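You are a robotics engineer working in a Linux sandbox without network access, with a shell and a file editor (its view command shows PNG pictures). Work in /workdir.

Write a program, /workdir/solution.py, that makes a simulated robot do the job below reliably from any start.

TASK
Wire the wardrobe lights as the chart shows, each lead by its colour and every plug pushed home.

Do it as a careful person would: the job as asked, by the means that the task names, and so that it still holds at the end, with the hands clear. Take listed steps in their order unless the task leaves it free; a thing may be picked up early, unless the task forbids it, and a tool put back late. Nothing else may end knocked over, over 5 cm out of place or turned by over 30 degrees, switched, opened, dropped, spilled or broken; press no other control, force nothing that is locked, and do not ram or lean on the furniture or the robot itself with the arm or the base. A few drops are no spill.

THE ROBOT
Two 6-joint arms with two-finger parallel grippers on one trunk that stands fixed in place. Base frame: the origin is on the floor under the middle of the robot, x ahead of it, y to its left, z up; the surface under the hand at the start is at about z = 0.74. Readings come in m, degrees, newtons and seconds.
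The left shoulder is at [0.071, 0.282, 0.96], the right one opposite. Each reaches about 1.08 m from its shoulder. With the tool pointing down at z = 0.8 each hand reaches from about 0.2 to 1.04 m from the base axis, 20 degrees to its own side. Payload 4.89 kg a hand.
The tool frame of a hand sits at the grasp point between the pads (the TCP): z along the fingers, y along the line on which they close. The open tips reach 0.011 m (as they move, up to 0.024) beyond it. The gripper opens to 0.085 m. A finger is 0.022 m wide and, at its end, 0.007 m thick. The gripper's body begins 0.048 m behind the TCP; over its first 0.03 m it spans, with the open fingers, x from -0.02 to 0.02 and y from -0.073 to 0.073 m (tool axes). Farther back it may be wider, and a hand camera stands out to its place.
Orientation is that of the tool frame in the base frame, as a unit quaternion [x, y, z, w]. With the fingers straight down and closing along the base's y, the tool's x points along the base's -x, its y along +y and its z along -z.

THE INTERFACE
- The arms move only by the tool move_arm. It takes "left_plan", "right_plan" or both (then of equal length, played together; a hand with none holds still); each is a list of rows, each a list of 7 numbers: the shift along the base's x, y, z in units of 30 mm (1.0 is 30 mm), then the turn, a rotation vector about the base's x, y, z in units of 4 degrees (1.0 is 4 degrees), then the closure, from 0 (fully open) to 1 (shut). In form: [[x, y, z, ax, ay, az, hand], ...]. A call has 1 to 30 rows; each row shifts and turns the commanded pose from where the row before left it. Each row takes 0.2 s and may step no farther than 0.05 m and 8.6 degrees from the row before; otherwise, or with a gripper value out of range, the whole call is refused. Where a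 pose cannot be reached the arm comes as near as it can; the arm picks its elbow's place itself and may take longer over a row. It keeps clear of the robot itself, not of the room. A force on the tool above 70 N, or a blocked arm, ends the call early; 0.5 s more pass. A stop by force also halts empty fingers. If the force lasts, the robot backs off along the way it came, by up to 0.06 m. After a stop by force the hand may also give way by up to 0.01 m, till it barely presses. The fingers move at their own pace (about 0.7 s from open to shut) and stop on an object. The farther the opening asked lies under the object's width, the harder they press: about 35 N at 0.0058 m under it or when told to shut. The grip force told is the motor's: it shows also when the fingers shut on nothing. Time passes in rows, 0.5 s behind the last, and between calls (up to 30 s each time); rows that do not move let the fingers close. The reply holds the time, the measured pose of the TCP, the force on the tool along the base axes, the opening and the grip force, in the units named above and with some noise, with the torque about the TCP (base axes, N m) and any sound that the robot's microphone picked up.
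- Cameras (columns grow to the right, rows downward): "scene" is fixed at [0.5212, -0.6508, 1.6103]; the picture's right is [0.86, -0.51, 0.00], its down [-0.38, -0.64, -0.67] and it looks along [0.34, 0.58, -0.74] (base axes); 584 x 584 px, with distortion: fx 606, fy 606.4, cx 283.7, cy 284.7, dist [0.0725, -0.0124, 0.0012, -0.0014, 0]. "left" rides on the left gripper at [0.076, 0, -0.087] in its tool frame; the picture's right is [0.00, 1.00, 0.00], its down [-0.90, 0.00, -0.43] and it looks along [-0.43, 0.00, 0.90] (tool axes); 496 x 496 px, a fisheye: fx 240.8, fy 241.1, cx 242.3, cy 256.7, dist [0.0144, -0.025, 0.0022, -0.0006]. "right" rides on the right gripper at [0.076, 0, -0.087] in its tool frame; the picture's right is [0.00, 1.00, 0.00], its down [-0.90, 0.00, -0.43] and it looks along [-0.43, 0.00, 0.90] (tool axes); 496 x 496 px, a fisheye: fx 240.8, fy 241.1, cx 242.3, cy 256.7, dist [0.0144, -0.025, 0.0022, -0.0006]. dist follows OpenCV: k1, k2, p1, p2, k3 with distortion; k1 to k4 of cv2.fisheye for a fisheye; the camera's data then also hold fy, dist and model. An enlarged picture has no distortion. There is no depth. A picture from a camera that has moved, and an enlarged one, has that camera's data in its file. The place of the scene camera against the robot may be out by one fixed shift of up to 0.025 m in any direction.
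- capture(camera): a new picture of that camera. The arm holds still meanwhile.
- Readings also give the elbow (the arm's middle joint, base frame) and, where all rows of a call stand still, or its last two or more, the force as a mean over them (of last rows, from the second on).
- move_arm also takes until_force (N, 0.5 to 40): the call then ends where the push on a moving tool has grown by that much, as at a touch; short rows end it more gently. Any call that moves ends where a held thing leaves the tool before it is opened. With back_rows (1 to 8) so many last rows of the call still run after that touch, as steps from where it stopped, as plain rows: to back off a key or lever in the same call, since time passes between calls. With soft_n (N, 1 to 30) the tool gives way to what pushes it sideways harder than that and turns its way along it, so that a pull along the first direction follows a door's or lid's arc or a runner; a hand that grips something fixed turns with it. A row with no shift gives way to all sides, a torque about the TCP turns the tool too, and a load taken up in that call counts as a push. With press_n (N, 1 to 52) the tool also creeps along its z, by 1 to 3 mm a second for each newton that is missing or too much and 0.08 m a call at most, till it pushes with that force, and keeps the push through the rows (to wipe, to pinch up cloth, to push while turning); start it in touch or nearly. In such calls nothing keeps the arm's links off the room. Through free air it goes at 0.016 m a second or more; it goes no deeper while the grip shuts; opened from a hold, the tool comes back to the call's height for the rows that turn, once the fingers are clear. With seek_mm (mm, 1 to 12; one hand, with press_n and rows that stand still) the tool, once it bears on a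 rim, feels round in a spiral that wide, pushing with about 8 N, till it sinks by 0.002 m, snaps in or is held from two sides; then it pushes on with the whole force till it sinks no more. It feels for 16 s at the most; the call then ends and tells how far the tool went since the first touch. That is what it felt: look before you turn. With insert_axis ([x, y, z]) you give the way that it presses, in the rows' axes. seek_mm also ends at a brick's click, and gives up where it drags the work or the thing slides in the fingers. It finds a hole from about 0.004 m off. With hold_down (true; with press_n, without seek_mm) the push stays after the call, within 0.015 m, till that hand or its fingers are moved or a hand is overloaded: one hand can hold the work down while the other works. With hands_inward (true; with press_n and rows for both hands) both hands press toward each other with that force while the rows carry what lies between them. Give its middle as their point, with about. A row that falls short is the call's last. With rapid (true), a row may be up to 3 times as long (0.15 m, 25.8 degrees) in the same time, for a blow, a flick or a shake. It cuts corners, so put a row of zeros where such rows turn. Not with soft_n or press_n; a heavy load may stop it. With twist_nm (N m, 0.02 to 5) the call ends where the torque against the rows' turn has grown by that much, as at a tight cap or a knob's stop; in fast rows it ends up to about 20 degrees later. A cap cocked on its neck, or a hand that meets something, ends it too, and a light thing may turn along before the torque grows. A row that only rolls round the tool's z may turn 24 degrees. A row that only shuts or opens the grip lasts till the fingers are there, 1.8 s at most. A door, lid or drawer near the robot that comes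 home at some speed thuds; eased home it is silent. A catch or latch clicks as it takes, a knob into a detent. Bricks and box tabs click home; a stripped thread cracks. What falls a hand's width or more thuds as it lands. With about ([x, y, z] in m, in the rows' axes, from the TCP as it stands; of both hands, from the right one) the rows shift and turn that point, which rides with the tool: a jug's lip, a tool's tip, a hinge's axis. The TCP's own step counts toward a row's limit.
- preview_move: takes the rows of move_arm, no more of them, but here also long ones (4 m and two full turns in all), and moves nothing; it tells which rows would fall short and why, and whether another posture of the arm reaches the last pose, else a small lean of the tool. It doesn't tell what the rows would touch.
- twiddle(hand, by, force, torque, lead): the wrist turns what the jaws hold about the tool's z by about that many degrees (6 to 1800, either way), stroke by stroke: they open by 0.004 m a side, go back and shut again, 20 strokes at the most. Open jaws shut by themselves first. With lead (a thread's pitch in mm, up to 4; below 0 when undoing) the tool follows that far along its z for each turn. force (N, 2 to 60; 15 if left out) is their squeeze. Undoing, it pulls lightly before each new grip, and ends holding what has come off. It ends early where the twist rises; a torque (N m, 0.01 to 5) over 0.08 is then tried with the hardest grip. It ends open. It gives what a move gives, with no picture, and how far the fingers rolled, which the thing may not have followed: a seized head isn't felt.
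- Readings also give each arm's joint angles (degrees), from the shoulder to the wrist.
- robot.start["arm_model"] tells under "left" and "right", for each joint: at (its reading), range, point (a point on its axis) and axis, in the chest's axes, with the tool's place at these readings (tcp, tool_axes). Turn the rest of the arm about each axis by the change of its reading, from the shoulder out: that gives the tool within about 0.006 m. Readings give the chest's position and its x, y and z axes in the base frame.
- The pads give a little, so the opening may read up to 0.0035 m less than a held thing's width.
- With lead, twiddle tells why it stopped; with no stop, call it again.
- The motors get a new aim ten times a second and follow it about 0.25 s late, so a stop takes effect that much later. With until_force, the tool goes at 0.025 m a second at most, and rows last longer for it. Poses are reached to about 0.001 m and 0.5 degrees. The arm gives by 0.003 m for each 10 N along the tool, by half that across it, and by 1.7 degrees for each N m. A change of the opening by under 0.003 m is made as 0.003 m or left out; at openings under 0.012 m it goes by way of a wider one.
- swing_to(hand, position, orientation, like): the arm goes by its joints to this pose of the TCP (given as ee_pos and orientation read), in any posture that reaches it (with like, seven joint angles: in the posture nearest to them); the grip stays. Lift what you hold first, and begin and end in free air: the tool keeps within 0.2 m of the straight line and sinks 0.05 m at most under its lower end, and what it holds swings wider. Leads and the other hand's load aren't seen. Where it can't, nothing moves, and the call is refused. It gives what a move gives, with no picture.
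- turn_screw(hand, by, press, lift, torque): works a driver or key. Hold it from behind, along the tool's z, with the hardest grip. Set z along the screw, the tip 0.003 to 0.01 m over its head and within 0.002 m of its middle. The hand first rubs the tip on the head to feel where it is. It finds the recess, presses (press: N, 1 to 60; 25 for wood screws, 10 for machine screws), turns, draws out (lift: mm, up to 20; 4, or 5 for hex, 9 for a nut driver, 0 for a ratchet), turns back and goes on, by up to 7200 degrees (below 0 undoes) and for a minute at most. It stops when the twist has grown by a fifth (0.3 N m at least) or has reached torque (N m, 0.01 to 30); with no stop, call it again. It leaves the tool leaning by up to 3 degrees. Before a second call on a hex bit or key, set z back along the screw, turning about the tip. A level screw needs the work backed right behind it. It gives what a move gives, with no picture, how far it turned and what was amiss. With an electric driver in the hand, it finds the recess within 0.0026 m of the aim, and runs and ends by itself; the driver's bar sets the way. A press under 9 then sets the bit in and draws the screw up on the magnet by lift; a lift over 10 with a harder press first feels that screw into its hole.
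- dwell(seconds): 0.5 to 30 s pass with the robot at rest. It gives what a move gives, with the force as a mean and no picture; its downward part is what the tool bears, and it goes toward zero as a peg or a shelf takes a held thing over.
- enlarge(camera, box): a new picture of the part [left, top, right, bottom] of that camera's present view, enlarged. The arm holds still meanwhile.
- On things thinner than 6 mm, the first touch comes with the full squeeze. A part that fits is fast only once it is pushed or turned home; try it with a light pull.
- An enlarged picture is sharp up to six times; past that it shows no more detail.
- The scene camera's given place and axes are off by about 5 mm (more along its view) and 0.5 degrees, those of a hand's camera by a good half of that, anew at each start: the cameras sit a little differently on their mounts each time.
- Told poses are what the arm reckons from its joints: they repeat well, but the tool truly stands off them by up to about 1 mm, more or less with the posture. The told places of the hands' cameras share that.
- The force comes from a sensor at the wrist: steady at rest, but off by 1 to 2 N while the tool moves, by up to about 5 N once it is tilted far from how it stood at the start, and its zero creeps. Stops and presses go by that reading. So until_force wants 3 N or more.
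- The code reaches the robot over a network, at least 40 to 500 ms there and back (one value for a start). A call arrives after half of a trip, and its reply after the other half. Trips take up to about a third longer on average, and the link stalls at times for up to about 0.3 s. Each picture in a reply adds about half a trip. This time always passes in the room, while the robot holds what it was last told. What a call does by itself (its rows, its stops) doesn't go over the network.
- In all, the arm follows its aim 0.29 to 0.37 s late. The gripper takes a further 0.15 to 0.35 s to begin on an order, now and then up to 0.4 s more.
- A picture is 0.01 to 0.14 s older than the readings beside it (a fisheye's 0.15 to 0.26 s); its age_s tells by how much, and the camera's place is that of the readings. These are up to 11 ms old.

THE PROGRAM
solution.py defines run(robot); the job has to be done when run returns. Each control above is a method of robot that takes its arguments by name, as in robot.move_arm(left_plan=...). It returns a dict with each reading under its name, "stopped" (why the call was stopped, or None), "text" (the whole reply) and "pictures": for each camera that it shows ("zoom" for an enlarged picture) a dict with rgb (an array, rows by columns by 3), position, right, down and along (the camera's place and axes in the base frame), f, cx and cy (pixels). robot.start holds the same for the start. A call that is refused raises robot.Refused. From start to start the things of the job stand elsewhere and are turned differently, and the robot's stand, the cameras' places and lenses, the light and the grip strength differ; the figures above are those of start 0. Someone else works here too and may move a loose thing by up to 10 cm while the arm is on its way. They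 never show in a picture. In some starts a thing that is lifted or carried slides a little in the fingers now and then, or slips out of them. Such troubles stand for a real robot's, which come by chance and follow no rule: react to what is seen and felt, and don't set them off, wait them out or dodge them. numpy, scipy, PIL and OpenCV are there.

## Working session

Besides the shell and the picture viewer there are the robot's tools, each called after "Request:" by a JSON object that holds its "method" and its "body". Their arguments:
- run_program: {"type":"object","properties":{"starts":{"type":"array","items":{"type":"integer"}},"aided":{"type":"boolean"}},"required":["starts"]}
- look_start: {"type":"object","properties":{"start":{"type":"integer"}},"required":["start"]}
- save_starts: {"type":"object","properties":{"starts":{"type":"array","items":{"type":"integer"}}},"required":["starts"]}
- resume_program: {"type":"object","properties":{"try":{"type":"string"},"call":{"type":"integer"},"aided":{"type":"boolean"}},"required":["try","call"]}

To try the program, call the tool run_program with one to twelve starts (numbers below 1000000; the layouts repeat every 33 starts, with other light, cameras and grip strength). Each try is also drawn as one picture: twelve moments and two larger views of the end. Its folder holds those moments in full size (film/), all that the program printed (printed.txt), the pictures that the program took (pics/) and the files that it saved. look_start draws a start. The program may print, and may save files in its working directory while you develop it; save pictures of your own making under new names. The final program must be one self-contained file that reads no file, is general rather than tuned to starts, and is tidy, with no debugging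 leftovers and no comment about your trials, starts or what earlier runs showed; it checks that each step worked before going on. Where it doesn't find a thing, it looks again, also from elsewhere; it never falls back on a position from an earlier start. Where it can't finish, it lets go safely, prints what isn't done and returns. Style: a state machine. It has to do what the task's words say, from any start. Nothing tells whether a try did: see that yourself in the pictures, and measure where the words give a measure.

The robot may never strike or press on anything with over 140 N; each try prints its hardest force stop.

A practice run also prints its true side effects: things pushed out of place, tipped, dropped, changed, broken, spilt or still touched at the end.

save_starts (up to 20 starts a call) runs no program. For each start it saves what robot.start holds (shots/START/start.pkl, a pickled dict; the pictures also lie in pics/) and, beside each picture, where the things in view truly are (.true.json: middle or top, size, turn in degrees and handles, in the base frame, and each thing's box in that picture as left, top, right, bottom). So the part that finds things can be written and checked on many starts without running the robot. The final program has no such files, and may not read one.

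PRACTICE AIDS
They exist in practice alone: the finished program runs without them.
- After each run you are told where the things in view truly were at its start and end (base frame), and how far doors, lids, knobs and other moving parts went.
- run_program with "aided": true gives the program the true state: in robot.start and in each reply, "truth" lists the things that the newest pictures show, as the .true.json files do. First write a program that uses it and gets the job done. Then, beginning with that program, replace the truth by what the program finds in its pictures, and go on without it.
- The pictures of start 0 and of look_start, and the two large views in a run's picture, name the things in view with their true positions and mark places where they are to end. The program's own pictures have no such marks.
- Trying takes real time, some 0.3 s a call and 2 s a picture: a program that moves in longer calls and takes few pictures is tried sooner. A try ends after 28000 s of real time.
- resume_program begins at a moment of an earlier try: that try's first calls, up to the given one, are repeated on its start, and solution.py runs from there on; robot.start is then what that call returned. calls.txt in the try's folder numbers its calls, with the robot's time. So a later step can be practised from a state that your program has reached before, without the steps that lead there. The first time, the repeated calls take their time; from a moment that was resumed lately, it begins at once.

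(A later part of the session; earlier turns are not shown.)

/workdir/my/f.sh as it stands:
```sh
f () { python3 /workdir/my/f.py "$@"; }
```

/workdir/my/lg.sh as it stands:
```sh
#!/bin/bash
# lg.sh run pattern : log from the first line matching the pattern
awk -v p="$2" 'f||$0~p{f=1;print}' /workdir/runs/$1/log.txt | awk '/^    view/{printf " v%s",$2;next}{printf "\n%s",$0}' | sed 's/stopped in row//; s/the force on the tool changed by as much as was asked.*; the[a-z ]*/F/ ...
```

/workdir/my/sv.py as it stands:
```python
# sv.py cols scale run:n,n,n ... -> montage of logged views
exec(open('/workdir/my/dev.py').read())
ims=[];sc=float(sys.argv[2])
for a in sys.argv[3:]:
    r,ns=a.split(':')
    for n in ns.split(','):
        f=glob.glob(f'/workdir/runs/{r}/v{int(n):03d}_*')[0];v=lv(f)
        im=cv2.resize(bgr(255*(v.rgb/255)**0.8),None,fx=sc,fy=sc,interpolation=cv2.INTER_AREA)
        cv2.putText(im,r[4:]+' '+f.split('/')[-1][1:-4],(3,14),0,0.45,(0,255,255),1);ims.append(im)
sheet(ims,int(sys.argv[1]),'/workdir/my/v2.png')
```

View /workdir/my/v.png

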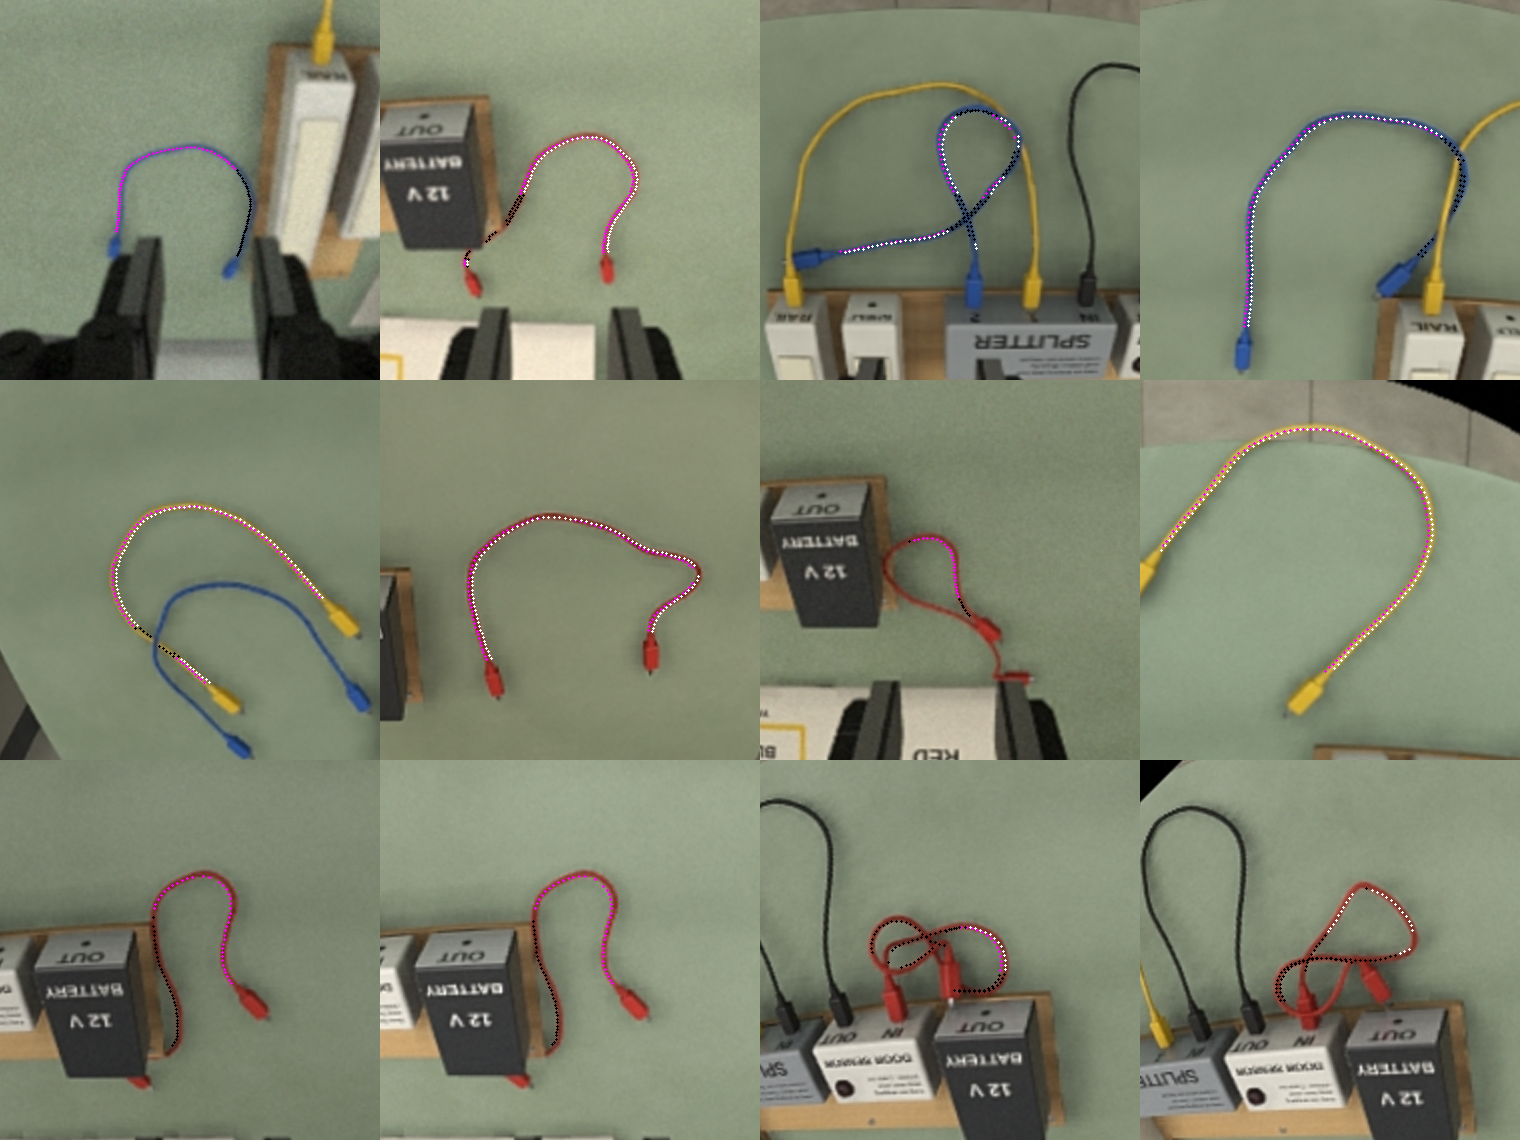

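Request:
{"method": "run_program", "body": {"starts": [2,20,23,32,1,13,14,22,28,10,12,29], "aided": true}}

```text
start 2: the program ran to its end; ended at 602 s after 303 calls; force stops 0; side effects: none; picture: runs/011_start2/film.png
truly, at the start (base frame, m): red lead middle [0.821, 0.401, 0.743]; red plug middle [0.912, 0.453, 0.746], turned -81.0 degrees; red plug middle [0.935, 0.311, 0.746], turned -81.0 degrees; black lead middle [0.565, 0.369, 0.743]; black plug middle [0.665, 0.454, 0.746], turned -82.0 degrees; black plug middle [0.684, 0.312, 0.746], turned -82.0 degrees; yellow lead middle [0.474, -0.113, 0.739]; yellow plug middle [0.595, -0.061, 0.746], turned -100.0 degrees; yellow plug middle [0.569, -0.203, 0.746], turned -100.0 degrees; blue lead middle [0.886, -0.217, 0.743]; blue plug middle [1.016, -0.174, 0.746], turned -108.0 degrees; blue plug middle [0.972, -0.311, 0.746], turned -108.0 degrees
truly, at the end (base frame, m): red lead middle [0.597, 0.311, 0.755]; red plug middle [0.696, 0.305, 0.77], turned -90.0 degrees; red plug middle [0.696, 0.235, 0.77], turned -90.0 degrees; black lead middle [0.586, 0.152, 0.754]; black plug middle [0.696, 0.185, 0.77], turned -90.0 degrees; black plug middle [0.696, 0.127, 0.77], turned -90.0 degrees; yellow lead middle [0.591, -0.017, 0.752]; yellow plug middle [0.696, 0.08, 0.77], turned -90.0 degrees; yellow plug middle [0.695, -0.115, 0.769], turned -92.0 degrees; blue lead middle [0.603, -0.037, 0.762]; blue plug middle [0.696, 0.033, 0.77], turned 91.0 degrees; blue plug middle [0.696, -0.05, 0.77], turned 90.0 degrees
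All eight plugs are home.

start 20: the program ran to its end; ended at 668 s after 328 calls; force stops 0; side effects: none; picture: runs/011_start20/film.png
truly, at the start (base frame, m): red lead middle [0.813, 0.479, 0.743]; red plug middle [0.889, 0.557, 0.746], turned -76.0 degrees; red plug middle [0.925, 0.417, 0.746], turned -76.0 degrees; black lead middle [0.66, 0.481, 0.743]; black plug middle [0.775, 0.546, 0.747], turned -94.0 degrees; black plug middle [0.766, 0.402, 0.746], turned -94.0 degrees; yellow lead middle [0.803, -0.32, 0.743]; yellow plug middle [0.844, -0.194, 0.746], turned -52.0 degrees; yellow plug middle [0.933, -0.307, 0.746], turned -53.0 degrees; blue lead middle [0.872, -0.298, 0.744]; blue plug middle [0.932, -0.18, 0.746], turned -61.0 degrees; blue plug middle [1.003, -0.305, 0.746], turned -58.0 degrees
truly, at the end (base frame, m): red lead middle [0.7, 0.281, 0.755]; red plug middle [0.796, 0.305, 0.77], turned -90.0 degrees; red plug middle [0.796, 0.235, 0.77], turned -90.0 degrees; black lead middle [0.685, 0.154, 0.754]; black plug middle [0.796, 0.185, 0.77], turned -90.0 degrees; black plug middle [0.796, 0.127, 0.77], turned -90.0 degrees; yellow lead middle [0.693, -0.025, 0.752]; yellow plug middle [0.796, 0.08, 0.77], turned -90.0 degrees; yellow plug middle [0.795, -0.116, 0.769], turned -88.0 degrees; blue lead middle [0.684, -0.008, 0.757]; blue plug middle [0.796, 0.033, 0.77], turned -90.0 degrees; blue plug middle [0.796, -0.05, 0.77], turned -90.0 degrees
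All eight plugs are home.

start 23: the program ran to its end; ended at 713 s after 322 calls; force stops 0; side effects: none; picture: runs/011_start23/film.png
truly, at the start (base frame, m): red lead middle [0.829, 0.23, 0.743]; red plug middle [0.898, 0.342, 0.746], turned -64.0 degrees; red plug middle [0.96, 0.212, 0.746], turned -64.0 degrees; black lead middle [0.625, 0.272, 0.743]; black plug middle [0.751, 0.312, 0.746], turned -105.0 degrees; black plug middle [0.712, 0.173, 0.746], turned -105.0 degrees; yellow lead middle [0.783, -0.484, 0.743]; yellow plug middle [0.899, -0.421, 0.746], turned -95.0 degrees; yellow plug middle [0.887, -0.565, 0.746], turned -95.0 degrees; blue lead middle [0.781, -0.597, 0.744]; blue plug middle [0.843, -0.48, 0.746], turned -61.0 degrees; blue plug middle [0.912, -0.606, 0.746], turned -61.0 degrees
truly, at the end (base frame, m): red lead middle [0.635, 0.067, 0.754]; red plug middle [0.746, 0.105, 0.77], turned -90.0 degrees; red plug middle [0.746, 0.035, 0.77], turned -90.0 degrees; black lead middle [0.636, -0.048, 0.754]; black plug middle [0.746, -0.015, 0.77], turned -90.0 degrees; black plug middle [0.746, -0.073, 0.77], turned -90.0 degrees; yellow lead middle [0.64, -0.217, 0.756]; yellow plug middle [0.746, -0.12, 0.77], turned -90.0 degrees; yellow plug middle [0.746, -0.315, 0.77], turned -90.0 degrees; blue lead middle [0.635, -0.208, 0.753]; blue plug middle [0.746, -0.167, 0.77], turned -91.0 degrees; blue plug middle [0.746, -0.25, 0.77], turned -90.0 degrees
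All eight plugs are home.

start 32: the program ran to its end; ended at 1084 s after 601 calls; force stops 0; side effects: none; picture: runs/011_start32/film.png
truly, at the start (base frame, m): red lead middle [0.805, 0.359, 0.743]; red plug middle [0.908, 0.44, 0.746], turned -85.0 degrees; red plug middle [0.922, 0.297, 0.746], turned -85.0 degrees; black lead middle [0.555, 0.308, 0.742]; black plug middle [0.64, 0.409, 0.746], turned -73.0 degrees; black plug middle [0.681, 0.271, 0.746], turned -73.0 degrees; yellow lead middle [0.787, -0.366, 0.743]; yellow plug middle [0.911, -0.312, 0.746], turned -99.0 degrees; yellow plug middle [0.881, -0.452, 0.746], turned -98.0 degrees; blue lead middle [0.777, -0.335, 0.744]; blue plug middle [0.89, -0.269, 0.746], turned -93.0 degrees; blue plug middle [0.884, -0.413, 0.746], turned -94.0 degrees
truly, at the end (base frame, m): red lead middle [0.635, 0.167, 0.754]; red plug middle [0.746, 0.205, 0.77], turned -90.0 degrees; red plug middle [0.746, 0.135, 0.77], turned -90.0 degrees; black lead middle [0.636, 0.056, 0.754]; black plug middle [0.746, 0.085, 0.77], turned -90.0 degrees; black plug middle [0.746, 0.027, 0.77], turned -90.0 degrees; yellow lead middle [0.675, -0.148, 0.761]; yellow plug middle [0.745, -0.021, 0.77], turned -88.0 degrees; yellow plug middle [0.742, -0.215, 0.767], turned 51.0 degrees; blue lead middle [0.639, -0.089, 0.752]; blue plug middle [0.746, -0.067, 0.77], turned -90.0 degrees; blue plug middle [0.745, -0.15, 0.77], turned -90.0 degrees
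Not done: no plug is home in sockets [8], counted from the left.

start 1: the program ran to its end; ended at 580 s after 307 calls; force stops 0; side effects: none; picture: runs/011_start1/film.png
truly, at the start (base frame, m): red lead middle [0.823, 0.366, 0.743]; red plug middle [0.92, 0.448, 0.746], turned -80.0 degrees; red plug middle [0.946, 0.306, 0.746], turned -80.0 degrees; black lead middle [0.604, 0.366, 0.743]; black plug middle [0.718, 0.431, 0.746], turned -93.0 degrees; black plug middle [0.71, 0.288, 0.746], turned -93.0 degrees; yellow lead middle [0.579, -0.318, 0.743]; yellow plug middle [0.632, -0.197, 0.746], turned -57.0 degrees; yellow plug middle [0.711, -0.318, 0.746], turned -57.0 degrees; blue lead middle [0.922, -0.415, 0.743]; blue plug middle [0.976, -0.295, 0.746], turned -57.0 degrees; blue plug middle [1.054, -0.416, 0.746], turned -57.0 degrees
truly, at the end (base frame, m): red lead middle [0.634, 0.226, 0.754]; red plug middle [0.746, 0.255, 0.77], turned -90.0 degrees; red plug middle [0.745, 0.185, 0.769], turned -90.0 degrees; black lead middle [0.636, 0.102, 0.754]; black plug middle [0.746, 0.135, 0.77], turned -90.0 degrees; black plug middle [0.746, 0.077, 0.77], turned -90.0 degrees; yellow lead middle [0.641, -0.067, 0.753]; yellow plug middle [0.746, 0.03, 0.77], turned -90.0 degrees; yellow plug middle [0.746, -0.165, 0.77], turned -90.0 degrees; blue lead middle [0.635, -0.055, 0.754]; blue plug middle [0.746, -0.017, 0.77], turned -90.0 degrees; blue plug middle [0.745, -0.1, 0.769], turned -90.0 degrees
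All eight plugs are home.

start 13: the program ran to its end; ended at 730 s after 360 calls; force stops 0; side effects: none; picture: runs/011_start13/film.png
truly, at the start (base frame, m): red lead middle [0.826, 0.357, 0.743]; red plug middle [0.958, 0.361, 0.746], turned -122.0 degrees; red plug middle [0.883, 0.238, 0.746], turned -122.0 degrees; black lead middle [0.605, 0.276, 0.743]; black plug middle [0.662, 0.386, 0.746], turned -55.0 degrees; black plug middle [0.744, 0.268, 0.746], turned -56.0 degrees; yellow lead middle [0.473, -0.347, 0.739]; yellow plug middle [0.586, -0.279, 0.746], turned -92.0 degrees; yellow plug middle [0.581, -0.423, 0.746], turned -92.0 degrees; blue lead middle [0.803, -0.427, 0.743]; blue plug middle [0.874, -0.316, 0.746], turned -66.0 degrees; blue plug middle [0.933, -0.448, 0.746], turned -66.0 degrees
truly, at the end (base frame, m): red lead middle [0.594, 0.152, 0.758]; red plug middle [0.696, 0.205, 0.77], turned 90.0 degrees; red plug middle [0.695, 0.135, 0.769], turned 90.0 degrees; black lead middle [0.585, 0.058, 0.754]; black plug middle [0.696, 0.085, 0.77], turned -90.0 degrees; black plug middle [0.696, 0.027, 0.77], turned -90.0 degrees; yellow lead middle [0.591, -0.117, 0.753]; yellow plug middle [0.696, -0.02, 0.77], turned -90.0 degrees; yellow plug middle [0.696, -0.215, 0.77], turned -90.0 degrees; blue lead middle [0.585, -0.106, 0.755]; blue plug middle [0.696, -0.067, 0.77], turned -90.0 degrees; blue plug middle [0.696, -0.15, 0.77], turned -90.0 degrees
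All eight plugs are home.

start 14: the program ran to its end; ended at 781 s after 340 calls; force stops 0; side effects: none; picture: runs/011_start14/film.png
truly, at the start (base frame, m): red lead middle [0.8, 0.421, 0.743]; red plug middle [0.902, 0.503, 0.746], turned -84.0 degrees; red plug middle [0.919, 0.36, 0.746], turned -87.0 degrees; black lead middle [0.682, 0.38, 0.743]; black plug middle [0.738, 0.498, 0.746], turned -58.0 degrees; black plug middle [0.814, 0.376, 0.747], turned -59.0 degrees; yellow lead middle [0.639, -0.114, 0.743]; yellow plug middle [0.764, -0.07, 0.746], turned -104.0 degrees; yellow plug middle [0.73, -0.21, 0.746], turned -104.0 degrees; blue lead middle [0.932, -0.219, 0.743]; blue plug middle [1.064, -0.219, 0.746], turned -123.0 degrees; blue plug middle [0.985, -0.339, 0.746], turned -123.0 degrees
truly, at the end (base frame, m): red lead middle [0.685, 0.269, 0.754]; red plug middle [0.796, 0.305, 0.77], turned -90.0 degrees; red plug middle [0.796, 0.235, 0.77], turned -90.0 degrees; black lead middle [0.685, 0.157, 0.754]; black plug middle [0.796, 0.185, 0.77], turned -90.0 degrees; black plug middle [0.795, 0.127, 0.77], turned -90.0 degrees; yellow lead middle [0.691, -0.017, 0.753]; yellow plug middle [0.796, 0.08, 0.77], turned -90.0 degrees; yellow plug middle [0.796, -0.115, 0.77], turned -90.0 degrees; blue lead middle [0.685, -0.006, 0.755]; blue plug middle [0.796, 0.033, 0.77], turned -90.0 degrees; blue plug middle [0.796, -0.05, 0.77], turned -90.0 degrees
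All eight plugs are home.

start 22: the program ran to its end; ended at 607 s after 325 calls; force stops 0; side effects: none; picture: runs/011_start22/film.png
truly, at the start (base frame, m): red lead middle [0.892, 0.33, 0.743]; red plug middle [0.98, 0.352, 0.746], turned -93.0 degrees; red plug middle [0.971, 0.208, 0.746], turned -93.0 degrees; black lead middle [0.651, 0.354, 0.743]; black plug middle [0.777, 0.39, 0.746], turned -107.0 degrees; black plug middle [0.735, 0.252, 0.746], turned -107.0 degrees; yellow lead middle [0.552, -0.287, 0.742]; yellow plug middle [0.61, -0.168, 0.746], turned -59.0 degrees; yellow plug middle [0.684, -0.292, 0.746], turned -59.0 degrees; blue lead middle [0.814, -0.351, 0.743]; blue plug middle [0.928, -0.285, 0.746], turned -93.0 degrees; blue plug middle [0.921, -0.429, 0.746], turned -93.0 degrees
truly, at the end (base frame, m): red lead middle [0.661, 0.275, 0.753]; red plug middle [0.746, 0.255, 0.769], turned -90.0 degrees; red plug middle [0.746, 0.185, 0.769], turned -89.0 degrees; black lead middle [0.637, 0.097, 0.753]; black plug middle [0.746, 0.135, 0.77], turned -90.0 degrees; black plug middle [0.746, 0.077, 0.77], turned -90.0 degrees; yellow lead middle [0.641, -0.067, 0.753]; yellow plug middle [0.746, 0.03, 0.77], turned -90.0 degrees; yellow plug middle [0.745, -0.165, 0.769], turned -90.0 degrees; blue lead middle [0.635, -0.056, 0.754]; blue plug middle [0.746, -0.017, 0.77], turned -90.0 degrees; blue plug middle [0.745, -0.1, 0.769], turned -90.0 degrees
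All eight plugs are home.

start 28: the program ran to its end; ended at 599 s after 307 calls; force stops 0; side effects: none; picture: runs/011_start28/film.png
truly, at the start (base frame, m): red lead middle [0.823, 0.346, 0.746]; red plug middle [0.912, 0.417, 0.746], turned -75.0 degrees; red plug middle [0.949, 0.277, 0.746], turned -75.0 degrees; black lead middle [0.634, 0.474, 0.743]; black plug middle [0.765, 0.491, 0.746], turned -116.0 degrees; black plug middle [0.702, 0.361, 0.746], turned -116.0 degrees; yellow lead middle [0.52, -0.229, 0.739]; yellow plug middle [0.644, -0.185, 0.746], turned -103.0 degrees; yellow plug middle [0.611, -0.325, 0.746], turned -103.0 degrees; blue lead middle [0.795, -0.38, 0.743]; blue plug middle [0.909, -0.314, 0.746], turned -93.0 degrees; blue plug middle [0.902, -0.457, 0.746], turned -93.0 degrees
truly, at the end (base frame, m): red lead middle [0.64, 0.247, 0.758]; red plug middle [0.746, 0.255, 0.77], turned -90.0 degrees; red plug middle [0.746, 0.185, 0.77], turned -90.0 degrees; black lead middle [0.635, 0.102, 0.754]; black plug middle [0.746, 0.135, 0.77], turned -90.0 degrees; black plug middle [0.745, 0.077, 0.769], turned -90.0 degrees; yellow lead middle [0.641, -0.067, 0.753]; yellow plug middle [0.746, 0.03, 0.77], turned -90.0 degrees; yellow plug middle [0.746, -0.165, 0.77], turned -90.0 degrees; blue lead middle [0.635, -0.057, 0.755]; blue plug middle [0.746, -0.017, 0.77], turned -90.0 degrees; blue plug middle [0.746, -0.1, 0.77], turned -90.0 degrees
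All eight plugs are home.

start 10: the program ran to its end; ended at 619 s after 306 calls; force stops 0; side effects: none; picture: runs/011_start10/film.png
truly, at the start (base frame, m): red lead middle [0.905, 0.314, 0.743]; red plug middle [1.011, 0.386, 0.746], turned -88.0 degrees; red plug middle [1.017, 0.242, 0.746], turned -88.0 degrees; black lead middle [0.73, 0.374, 0.743]; black plug middle [0.848, 0.433, 0.746], turned -96.0 degrees; black plug middle [0.832, 0.29, 0.747], turned -96.0 degrees; yellow lead middle [0.626, -0.395, 0.743]; yellow plug middle [0.714, -0.296, 0.746], turned -75.0 degrees; yellow plug middle [0.751, -0.436, 0.746], turned -75.0 degrees; blue lead middle [0.881, -0.503, 0.743]; blue plug middle [0.961, -0.398, 0.746], turned -70.0 degrees; blue plug middle [1.01, -0.533, 0.746], turned -70.0 degrees
truly, at the end (base frame, m): red lead middle [0.687, 0.121, 0.753]; red plug middle [0.796, 0.155, 0.77], turned -90.0 degrees; red plug middle [0.796, 0.085, 0.77], turned -90.0 degrees; black lead middle [0.685, 0.002, 0.754]; black plug middle [0.796, 0.035, 0.77], turned -90.0 degrees; black plug middle [0.796, -0.023, 0.77], turned -90.0 degrees; yellow lead middle [0.691, -0.167, 0.753]; yellow plug middle [0.796, -0.07, 0.77], turned -90.0 degrees; yellow plug middle [0.796, -0.265, 0.77], turned -90.0 degrees; blue lead middle [0.685, -0.156, 0.755]; blue plug middle [0.796, -0.117, 0.77], turned -90.0 degrees; blue plug middle [0.796, -0.2, 0.77], turned -90.0 degrees
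All eight plugs are home.

start 12: the program ran to its end; ended at 725 s after 343 calls; force stops 0; side effects: none; picture: runs/011_start12/film.png
truly, at the start (base frame, m): red lead middle [0.811, 0.362, 0.743]; red plug middle [0.895, 0.436, 0.746], turned -82.0 degrees; red plug middle [0.914, 0.293, 0.746], turned -82.0 degrees; black lead middle [0.652, 0.402, 0.743]; black plug middle [0.781, 0.423, 0.747], turned -114.0 degrees; black plug middle [0.723, 0.291, 0.746], turned -114.0 degrees; yellow lead middle [0.633, -0.195, 0.743]; yellow plug middle [0.765, -0.199, 0.746], turned -125.0 degrees; yellow plug middle [0.682, -0.317, 0.746], turned -125.0 degrees; blue lead middle [0.799, -0.342, 0.743]; blue plug middle [0.903, -0.261, 0.746], turned -85.0 degrees; blue plug middle [0.915, -0.405, 0.746], turned -85.0 degrees
truly, at the end (base frame, m): red lead middle [0.7, 0.172, 0.753]; red plug middle [0.796, 0.205, 0.769], turned -90.0 degrees; red plug middle [0.796, 0.135, 0.77], turned -90.0 degrees; black lead middle [0.686, 0.051, 0.754]; black plug middle [0.796, 0.085, 0.77], turned -90.0 degrees; black plug middle [0.796, 0.027, 0.77], turned -90.0 degrees; yellow lead middle [0.691, -0.117, 0.753]; yellow plug middle [0.796, -0.02, 0.77], turned -90.0 degrees; yellow plug middle [0.796, -0.215, 0.77], turned -90.0 degrees; blue lead middle [0.685, -0.106, 0.755]; blue plug middle [0.796, -0.067, 0.77], turned -90.0 degrees; blue plug middle [0.796, -0.15, 0.77], turned -90.0 degrees
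All eight plugs are home.

start 29: the program ran to its end; ended at 1059 s after 623 calls; force stops 0; side effects: none; picture: runs/011_start29/film.png
truly, at the start (base frame, m): red lead middle [0.724, 0.511, 0.743]; red plug middle [0.813, 0.607, 0.746], turned -76.0 degrees; red plug middle [0.848, 0.468, 0.746], turned -76.0 degrees; black lead middle [0.49, 0.406, 0.741]; black plug middle [0.609, 0.462, 0.746], turned -98.0 degrees; black plug middle [0.59, 0.32, 0.746], turned -97.0 degrees; yellow lead middle [0.498, -0.144, 0.742]; yellow plug middle [0.614, -0.081, 0.746], turned -95.0 degrees; yellow plug middle [0.603, -0.224, 0.746], turned -95.0 degrees; blue lead middle [0.933, -0.206, 0.743]; blue plug middle [1.071, -0.17, 0.746], turned -116.0 degrees; blue plug middle [1.007, -0.299, 0.746], turned -116.0 degrees
truly, at the end (base frame, m): red lead middle [0.585, 0.266, 0.754]; red plug middle [0.696, 0.305, 0.77], turned -89.0 degrees; red plug middle [0.696, 0.235, 0.77], turned -90.0 degrees; black lead middle [0.586, 0.151, 0.754]; black plug middle [0.696, 0.185, 0.77], turned -89.0 degrees; black plug middle [0.696, 0.127, 0.77], turned -90.0 degrees; yellow lead middle [0.59, -0.015, 0.753]; yellow plug middle [0.696, 0.08, 0.77], turned -90.0 degrees; yellow plug middle [0.695, -0.114, 0.77], turned -92.0 degrees; blue lead middle [0.587, -0.03, 0.755]; blue plug middle [0.696, 0.033, 0.77], turned -90.0 degrees; blue plug middle [0.695, -0.05, 0.77], turned -90.0 degrees
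Not done: no plug is home in sockets [8], counted from the left.
```

```bash
cd /workdir; . my/f.sh; f '011_*' | grep -vE "^  sea .*\|bring_f v[0-9]+ pinch \[[^]]*\] 0.00[0-9]+ \[[^]]*\]$" | cut -c1-230 | awk '/^==/{n=0} {n++; if(n<12|| /clean/) print}'
```

```text
== 011_start1 rea 755 clock 580.4
  clean 8
== 011_start10 rea 778 clock 618.7
  clean 8
== 011_start12 rea 814 clock 724.6
  sea yellow s4 try1 t=41 v10 [[-47,-202,-40 ],[-129,-320,-40 ]] |inspect v11 |grasp v12 |carry |insert v13 PT! |confirm v14 |reseat PF |confirm v15
  sea blue s5 try1 t=533 v45 [[-55,-300,10 ],[-15,-412,20]] |inspect v46 |grasp v47 |carry |insert v48 PT! |confirm v49 |reseat PF |confirm v50
  clean 6
== 011_start13 rea 883 clock 729.9
  sea black s3 try1 t=160 v20 [[29,264 ,40 ],[-50,384 ,30 ]] |inspect v21 |fetch v22 pinch None 0.0259 [-76 365 109]
  sea black s3 try2 t=181 v23 [[31,266 ,30 ],[-48,384 ,30 ]] |inspect v24 |fetch v25 pinch [28. 22] 0.0027 [-41 238 26]
  sea black s3 try3 t=215 v26 [[-52,316 ,-40 ],[-34,396 ,-70 ]] |inspect v27 |fetch v28 pinch [ 32. 300.] 0.0027 [-77 342 26]
  sea red s1 try1 t=577 v53 [[-64,303,-60 ],[-28,332 ,0 ]] |inspect v54 |grasp v55 |carry |insert v56 PF PT! |confirm v57
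  clean 7
== 011_start14 rea 942 clock 781.0
  sea black s3 try1 t=174 v20 [[2,272 ,30 ],[-72,394,30 ]] |inspect v21 |fetch v22 pinch [40. 30] 0.003 [-51 240 25]
  sea black s2 try3 t=282 v28 [[-46,382,50 ]] |inspect v29 |grasp v30 |carry |insert v31 |put_dow
  clean 8
== 011_start2 rea 759 clock 602.2
  clean 8
== 011_start20 rea 857 clock 667.8
  sea blue s5 try1 t=484 v44 [[33 ,-267,-40 ],[35,-357,-20 ]] |inspect v45 |fetch v46 pinch [164. 57.] 0.0024 [-118 -232 25]
  clean 8
== 011_start22 rea 771 clock 607.2
  sea black s2 try2 t=208 v25 [[-10,290,40 ]] |inspect v26 |fetch v27 pinch [28. 35] 0.0031 [-52. 255 26]
  clean 8
== 011_start23 rea 856 clock 712.5
  clean 8
== 011_start28 rea 758 clock 598.6
  clean 8
== 011_start29 rea 1144 clock 1059.3
  sea yellow s7 try2 t=202 v25 [[-107,-313,-60]] |inspect v26 |grasp v27 |carry |insert v28 PT! |confirm v29 |reseat PF |confirm v30 |reseat PF |confirm v31 |reseat PF |confirm v32 |reseat PF |confirm v33 |reseat PF |confirm v34 |
  sea blue s6 try2 t=956 v69 [[-41,-365,-50 ]] |inspect v70 |grasp v71 |carry |insert v72 PT! |confirm v73 |reseat PF |confirm v74
  clean 6
== 011_start32 rea 1605 clock 1084.5
  sea yellow s4 try1 t=194 v22 [[-58,-318,10 ],[16,-437,-10 ]] |inspect v23 |grasp v24 |carry w=0.0137 |insert v25 PT! |confirm v26
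  sea yellow s7 try2 t=255 v27 [[-45 ,-202,-60 ]] |inspect v28 |grasp v29 STOP w=0.026
  sea yellow s7 try3 t=275 v30 [[-45,-200,-60 ]] |inspect v31 |grasp v32 STOP w=0.026
  sea yellow s7 try4 t=294 v33 [[-47 ,-202,-60 ]] |inspect v34 |fetch v35 pinch [ 44. -46] 0.0053 [ -84. -147 26. ]
  sea yellow s7 try5 t=331 v36 [[-100,-278,-10 ]] |inspect v37 |grasp v38 STOP w=0.0263
  sea yellow s7 try6 t=348 v39 [[-100,-276,-10 ]] |inspect v40 |grasp v41 STOP w=0.0263
  sea yellow s7 try7 t=366 v42 [[-98,-274,-10 ]] |inspect v43 |fetch v44 pinch [20. -4] 0.0031 [-162 -268 26]
  sea yellow s7 try8 t=648 v67 [[-137,-158,-150 ]] |inspect v68 |fetch v69 pinch [144. -48] 0.0025 [-151 -130. 25]
  sea yellow s7 try9 t=682 v70 v71 [[-159,-34,-100 ]] |inspect v72 |grasp v73 |carry |insert v74 PT |confirm v75 |reseat PF |confirm v76 |reseat PF |confirm v77 |reseat PF |confirm v78 |reseat PF |confirm v79 |reseat PF |confirm v
  clean 6
```

```bash
cd /workdir; grep -h "board " runs/011_start{29,12,32}/log.txt; my/lg.sh 011_start29 "insert yellow s7" 16 200;  my/lg.sh 011_start12 "insert yellow s4" 12 200; my/lg.sh 011_start32 "search yellow s7 try9" 30 250; python3 my/sv.py 6 0.5 011_start29:28,29,30,73 011_start12:14,15 011_start32:22,27,28,29,36,37,38,67,72,73,74,75
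```

```text
    board [710.  102.6 738.6] 0.55 [array([-4.1,  0.2,  1.2]), array([-0.6,  0.7,  4. ])] ['black', 'yellow', 'red', 'blue']
    board [810.4   2.7 739.3] -0.15 [array([-0.1, -3. , -1. ]), array([ 0.7, -0.2, -1. ])] ['yellow', 'black', 'red', 'blue']
    board [760.3   2.1 739.7] -0.27 [array([-6.4,  2.4,  1.8]), array([-0.9,  1.9,  0.8])] ['black', 'yellow', 'blue', 'red']

insert yellow s7 try2 t=231 call=126 v28
 INHAND true-est [-2.3 0.5 1.1] 0.0 90
 mouth [ 0. -0.8 0. ]
 fit 1 [ -36.8 -216.4 30.4] [0.6 0. 0. ] 0.79 err [ 2.3 -0.1 -1. ] 1 tilt 90
 AFTER true-est [-2.3 0.1 1. ]
 push True -1.7:0 0.4:1 1.6:3 3.0:5 3.9:8 4.9:12 7.1:11 9.2:11! 9.5:22 9.5:-2 [ 2. 0.6 -1.2]
confirm yellow s7 try2 t=250 call=140 v29
 fit 1 [ -16.4 -216.5 30. ] [ 0.3 0. -0.4] 0.91 err [-0.3 1. -1.4] -1 tilt 91
reseat yellow s7 try2 t=252 call=142
 push False -14.8:6 -14.9:13 -14.9:19 -14.8:25 -14.8:30 -14.4:36 -14.3:-3 [ 2.7 -2.2 -0.2]
confirm yellow s7 try3 t=272 call=155 v30
 fit 1 [ -16.7 -215.9 30. ] [-0.5 0. 1.7] 0.94 err [-0.6 1.5 -1.4] -1 tilt 91
reseat yellow s7 try3 t=274 call=157
 push False -15.4:6 -15.5:12 -15.5:18 -15.5:24 -15.4:30 -15.1:35 -14.9:41 -14.7:-4 [ 4.2 -0.9 0.2]
confirm yellow s7 try4 t=296 call=171 v31

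insert yellow s4 try1 t=79 call=35 v13
 INHAND true-est [-0.8 0.3 0.8] 0.0 90
 mouth [-0. -0.7 0.7]
 fit 1 [-36.6 -21.9 30.2] [-0.1 0. 0. ] 1.0 err [ 0.8 -0.1 -0.5] -0 tilt 90
 AFTER true-est [-0.9 0.1 0.5]
 push True -2.1:-0 0.0:0 1.8:1 3.1:3 4.4:6 5.4:9 7.2:9 9.5:9! 10.1:20 10.1:-3 [ 3. 1.7 -1. ]
confirm yellow s4 try1 t=101 call=49 v14
 fit 1 [-15.7 -22.3 30. ] [-0.3 0. -0.7] 0.87 err [-1.4 0.5 -0.7] -0 tilt 90
reseat yellow s4 try1 t=104 call=51
 push False -13.2:7 -13.2:12 -13.2:19 -13.3:22 -13.2:28 -12.7:34 -12.6:41 -12.3:-3 [ 3. -0.3 -0.2]
confirm yellow s4 try2 t=130 call=65 v15

search yellow s7 try9 t=682 call=349 v70 v71
 spotted [array([-159.8, -34.8, -100. ])]
inspect yellow s7 try9 t=690 call=353 v72
 fit 1 [-160.7 -36.3 6.6] [-103.5 0. -1.2] 0.9 err [ 0.5 -0.4 -3.7] 35 tilt 80
grasp yellow s7 try9 t=692 call=355 v73
 fit 2 [-159.6 -35.4 9.5] [-101.5 -13.2 -8. ] 0.87 err [ 1.6 0.5 -0.8] 38 tilt 80
 w 0.0132 at [-158.9 -31. 30.5] -101 5 [0.3 0.2 2.2]
carry yellow s7 try9 t=706 call=361
 w 0.0132 at [ -45.4 -216.9 49.8] -1 18 [-0.3 0.4 0.9]
insert yellow s7 try9 t=724 call=364 v74
 INHAND true-est [ 1.9 -0.2 -2.1] 78.0 102
 mouth [-0. -0.7 0.2]
 fit 1 [ -36.2 -216.7 30.9] [-0.3 0. 0. ] 0.41 err [-1.9 0.5 2.6] -78 tilt 102
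 AFTER true-est [ 1.8 -0.5 -2.5]
 push True -2.5:-0 -0.5:1 0.5:4 1.6:6 2.0:9 2.0:16 3.1:19 3.9:23 4.4:27 4.6:34 4.7:38 5.7:40 7.2:41 9.7:41 11.5:41 13.1:41 15.4:41 16.0:44 16.0:50 16.0:-4 [ 3.9 2.1 -4.9]
confirm yellow s7 try9 t=758 call=388 v75
 fit 1 [ -17.9 -216.6 30. ] [0.2 0. 5.8] 0.98 err [-0.6 0.5 2.7] -87 tilt 98
reseat yellow s7 try9 t=760 call=390
 push False -16.4:5 -16.3:9 -16.3:15 -16.2:22 -16.3:26 -16.1:31 -16.1:38 -16.3:1 [-0.7 0.3 -0.5]
confirm yellow s7 try10 t=783 call=404 v76
 fit 1 [ -18.2 -218.3 30. ] [ 2.9 0. -1.8] 0.89 err [ 0.1 -0.2 2.7] -88 tilt 97
reseat yellow s7 try10 t=784 call=406
 push False -16.6:5 -16.6:10 -16.3:16 -16.2:21 -16.0:27 -16.0:32 -15.9:38 -16.2:0 [-0.2 0.3 0.1]
confirm yellow s7 try11 t=807 call=420 v77
 fit 1 [ -18. -219.2 30. ] [ 4.5 0. -1.6] 0.97 err [-0.7 -0.1 1.7] -113 tilt 96
reseat yellow s7 try11 t=809 call=422
 push False -16.4:6 -16.4:10 -16.1:14 -16.1:21 -16.0:27 -15.8:32 -15.7:38 -16.0:1 [-0.7 0.9 0.5]
confirm yellow s7 try12 t=832 call=436 v78
 fit 1 [ -18. -219. 30.] [ 3.1 0. -3.1] 0.92 err [-0.7 0.2 2.7] -135 tilt 97
```

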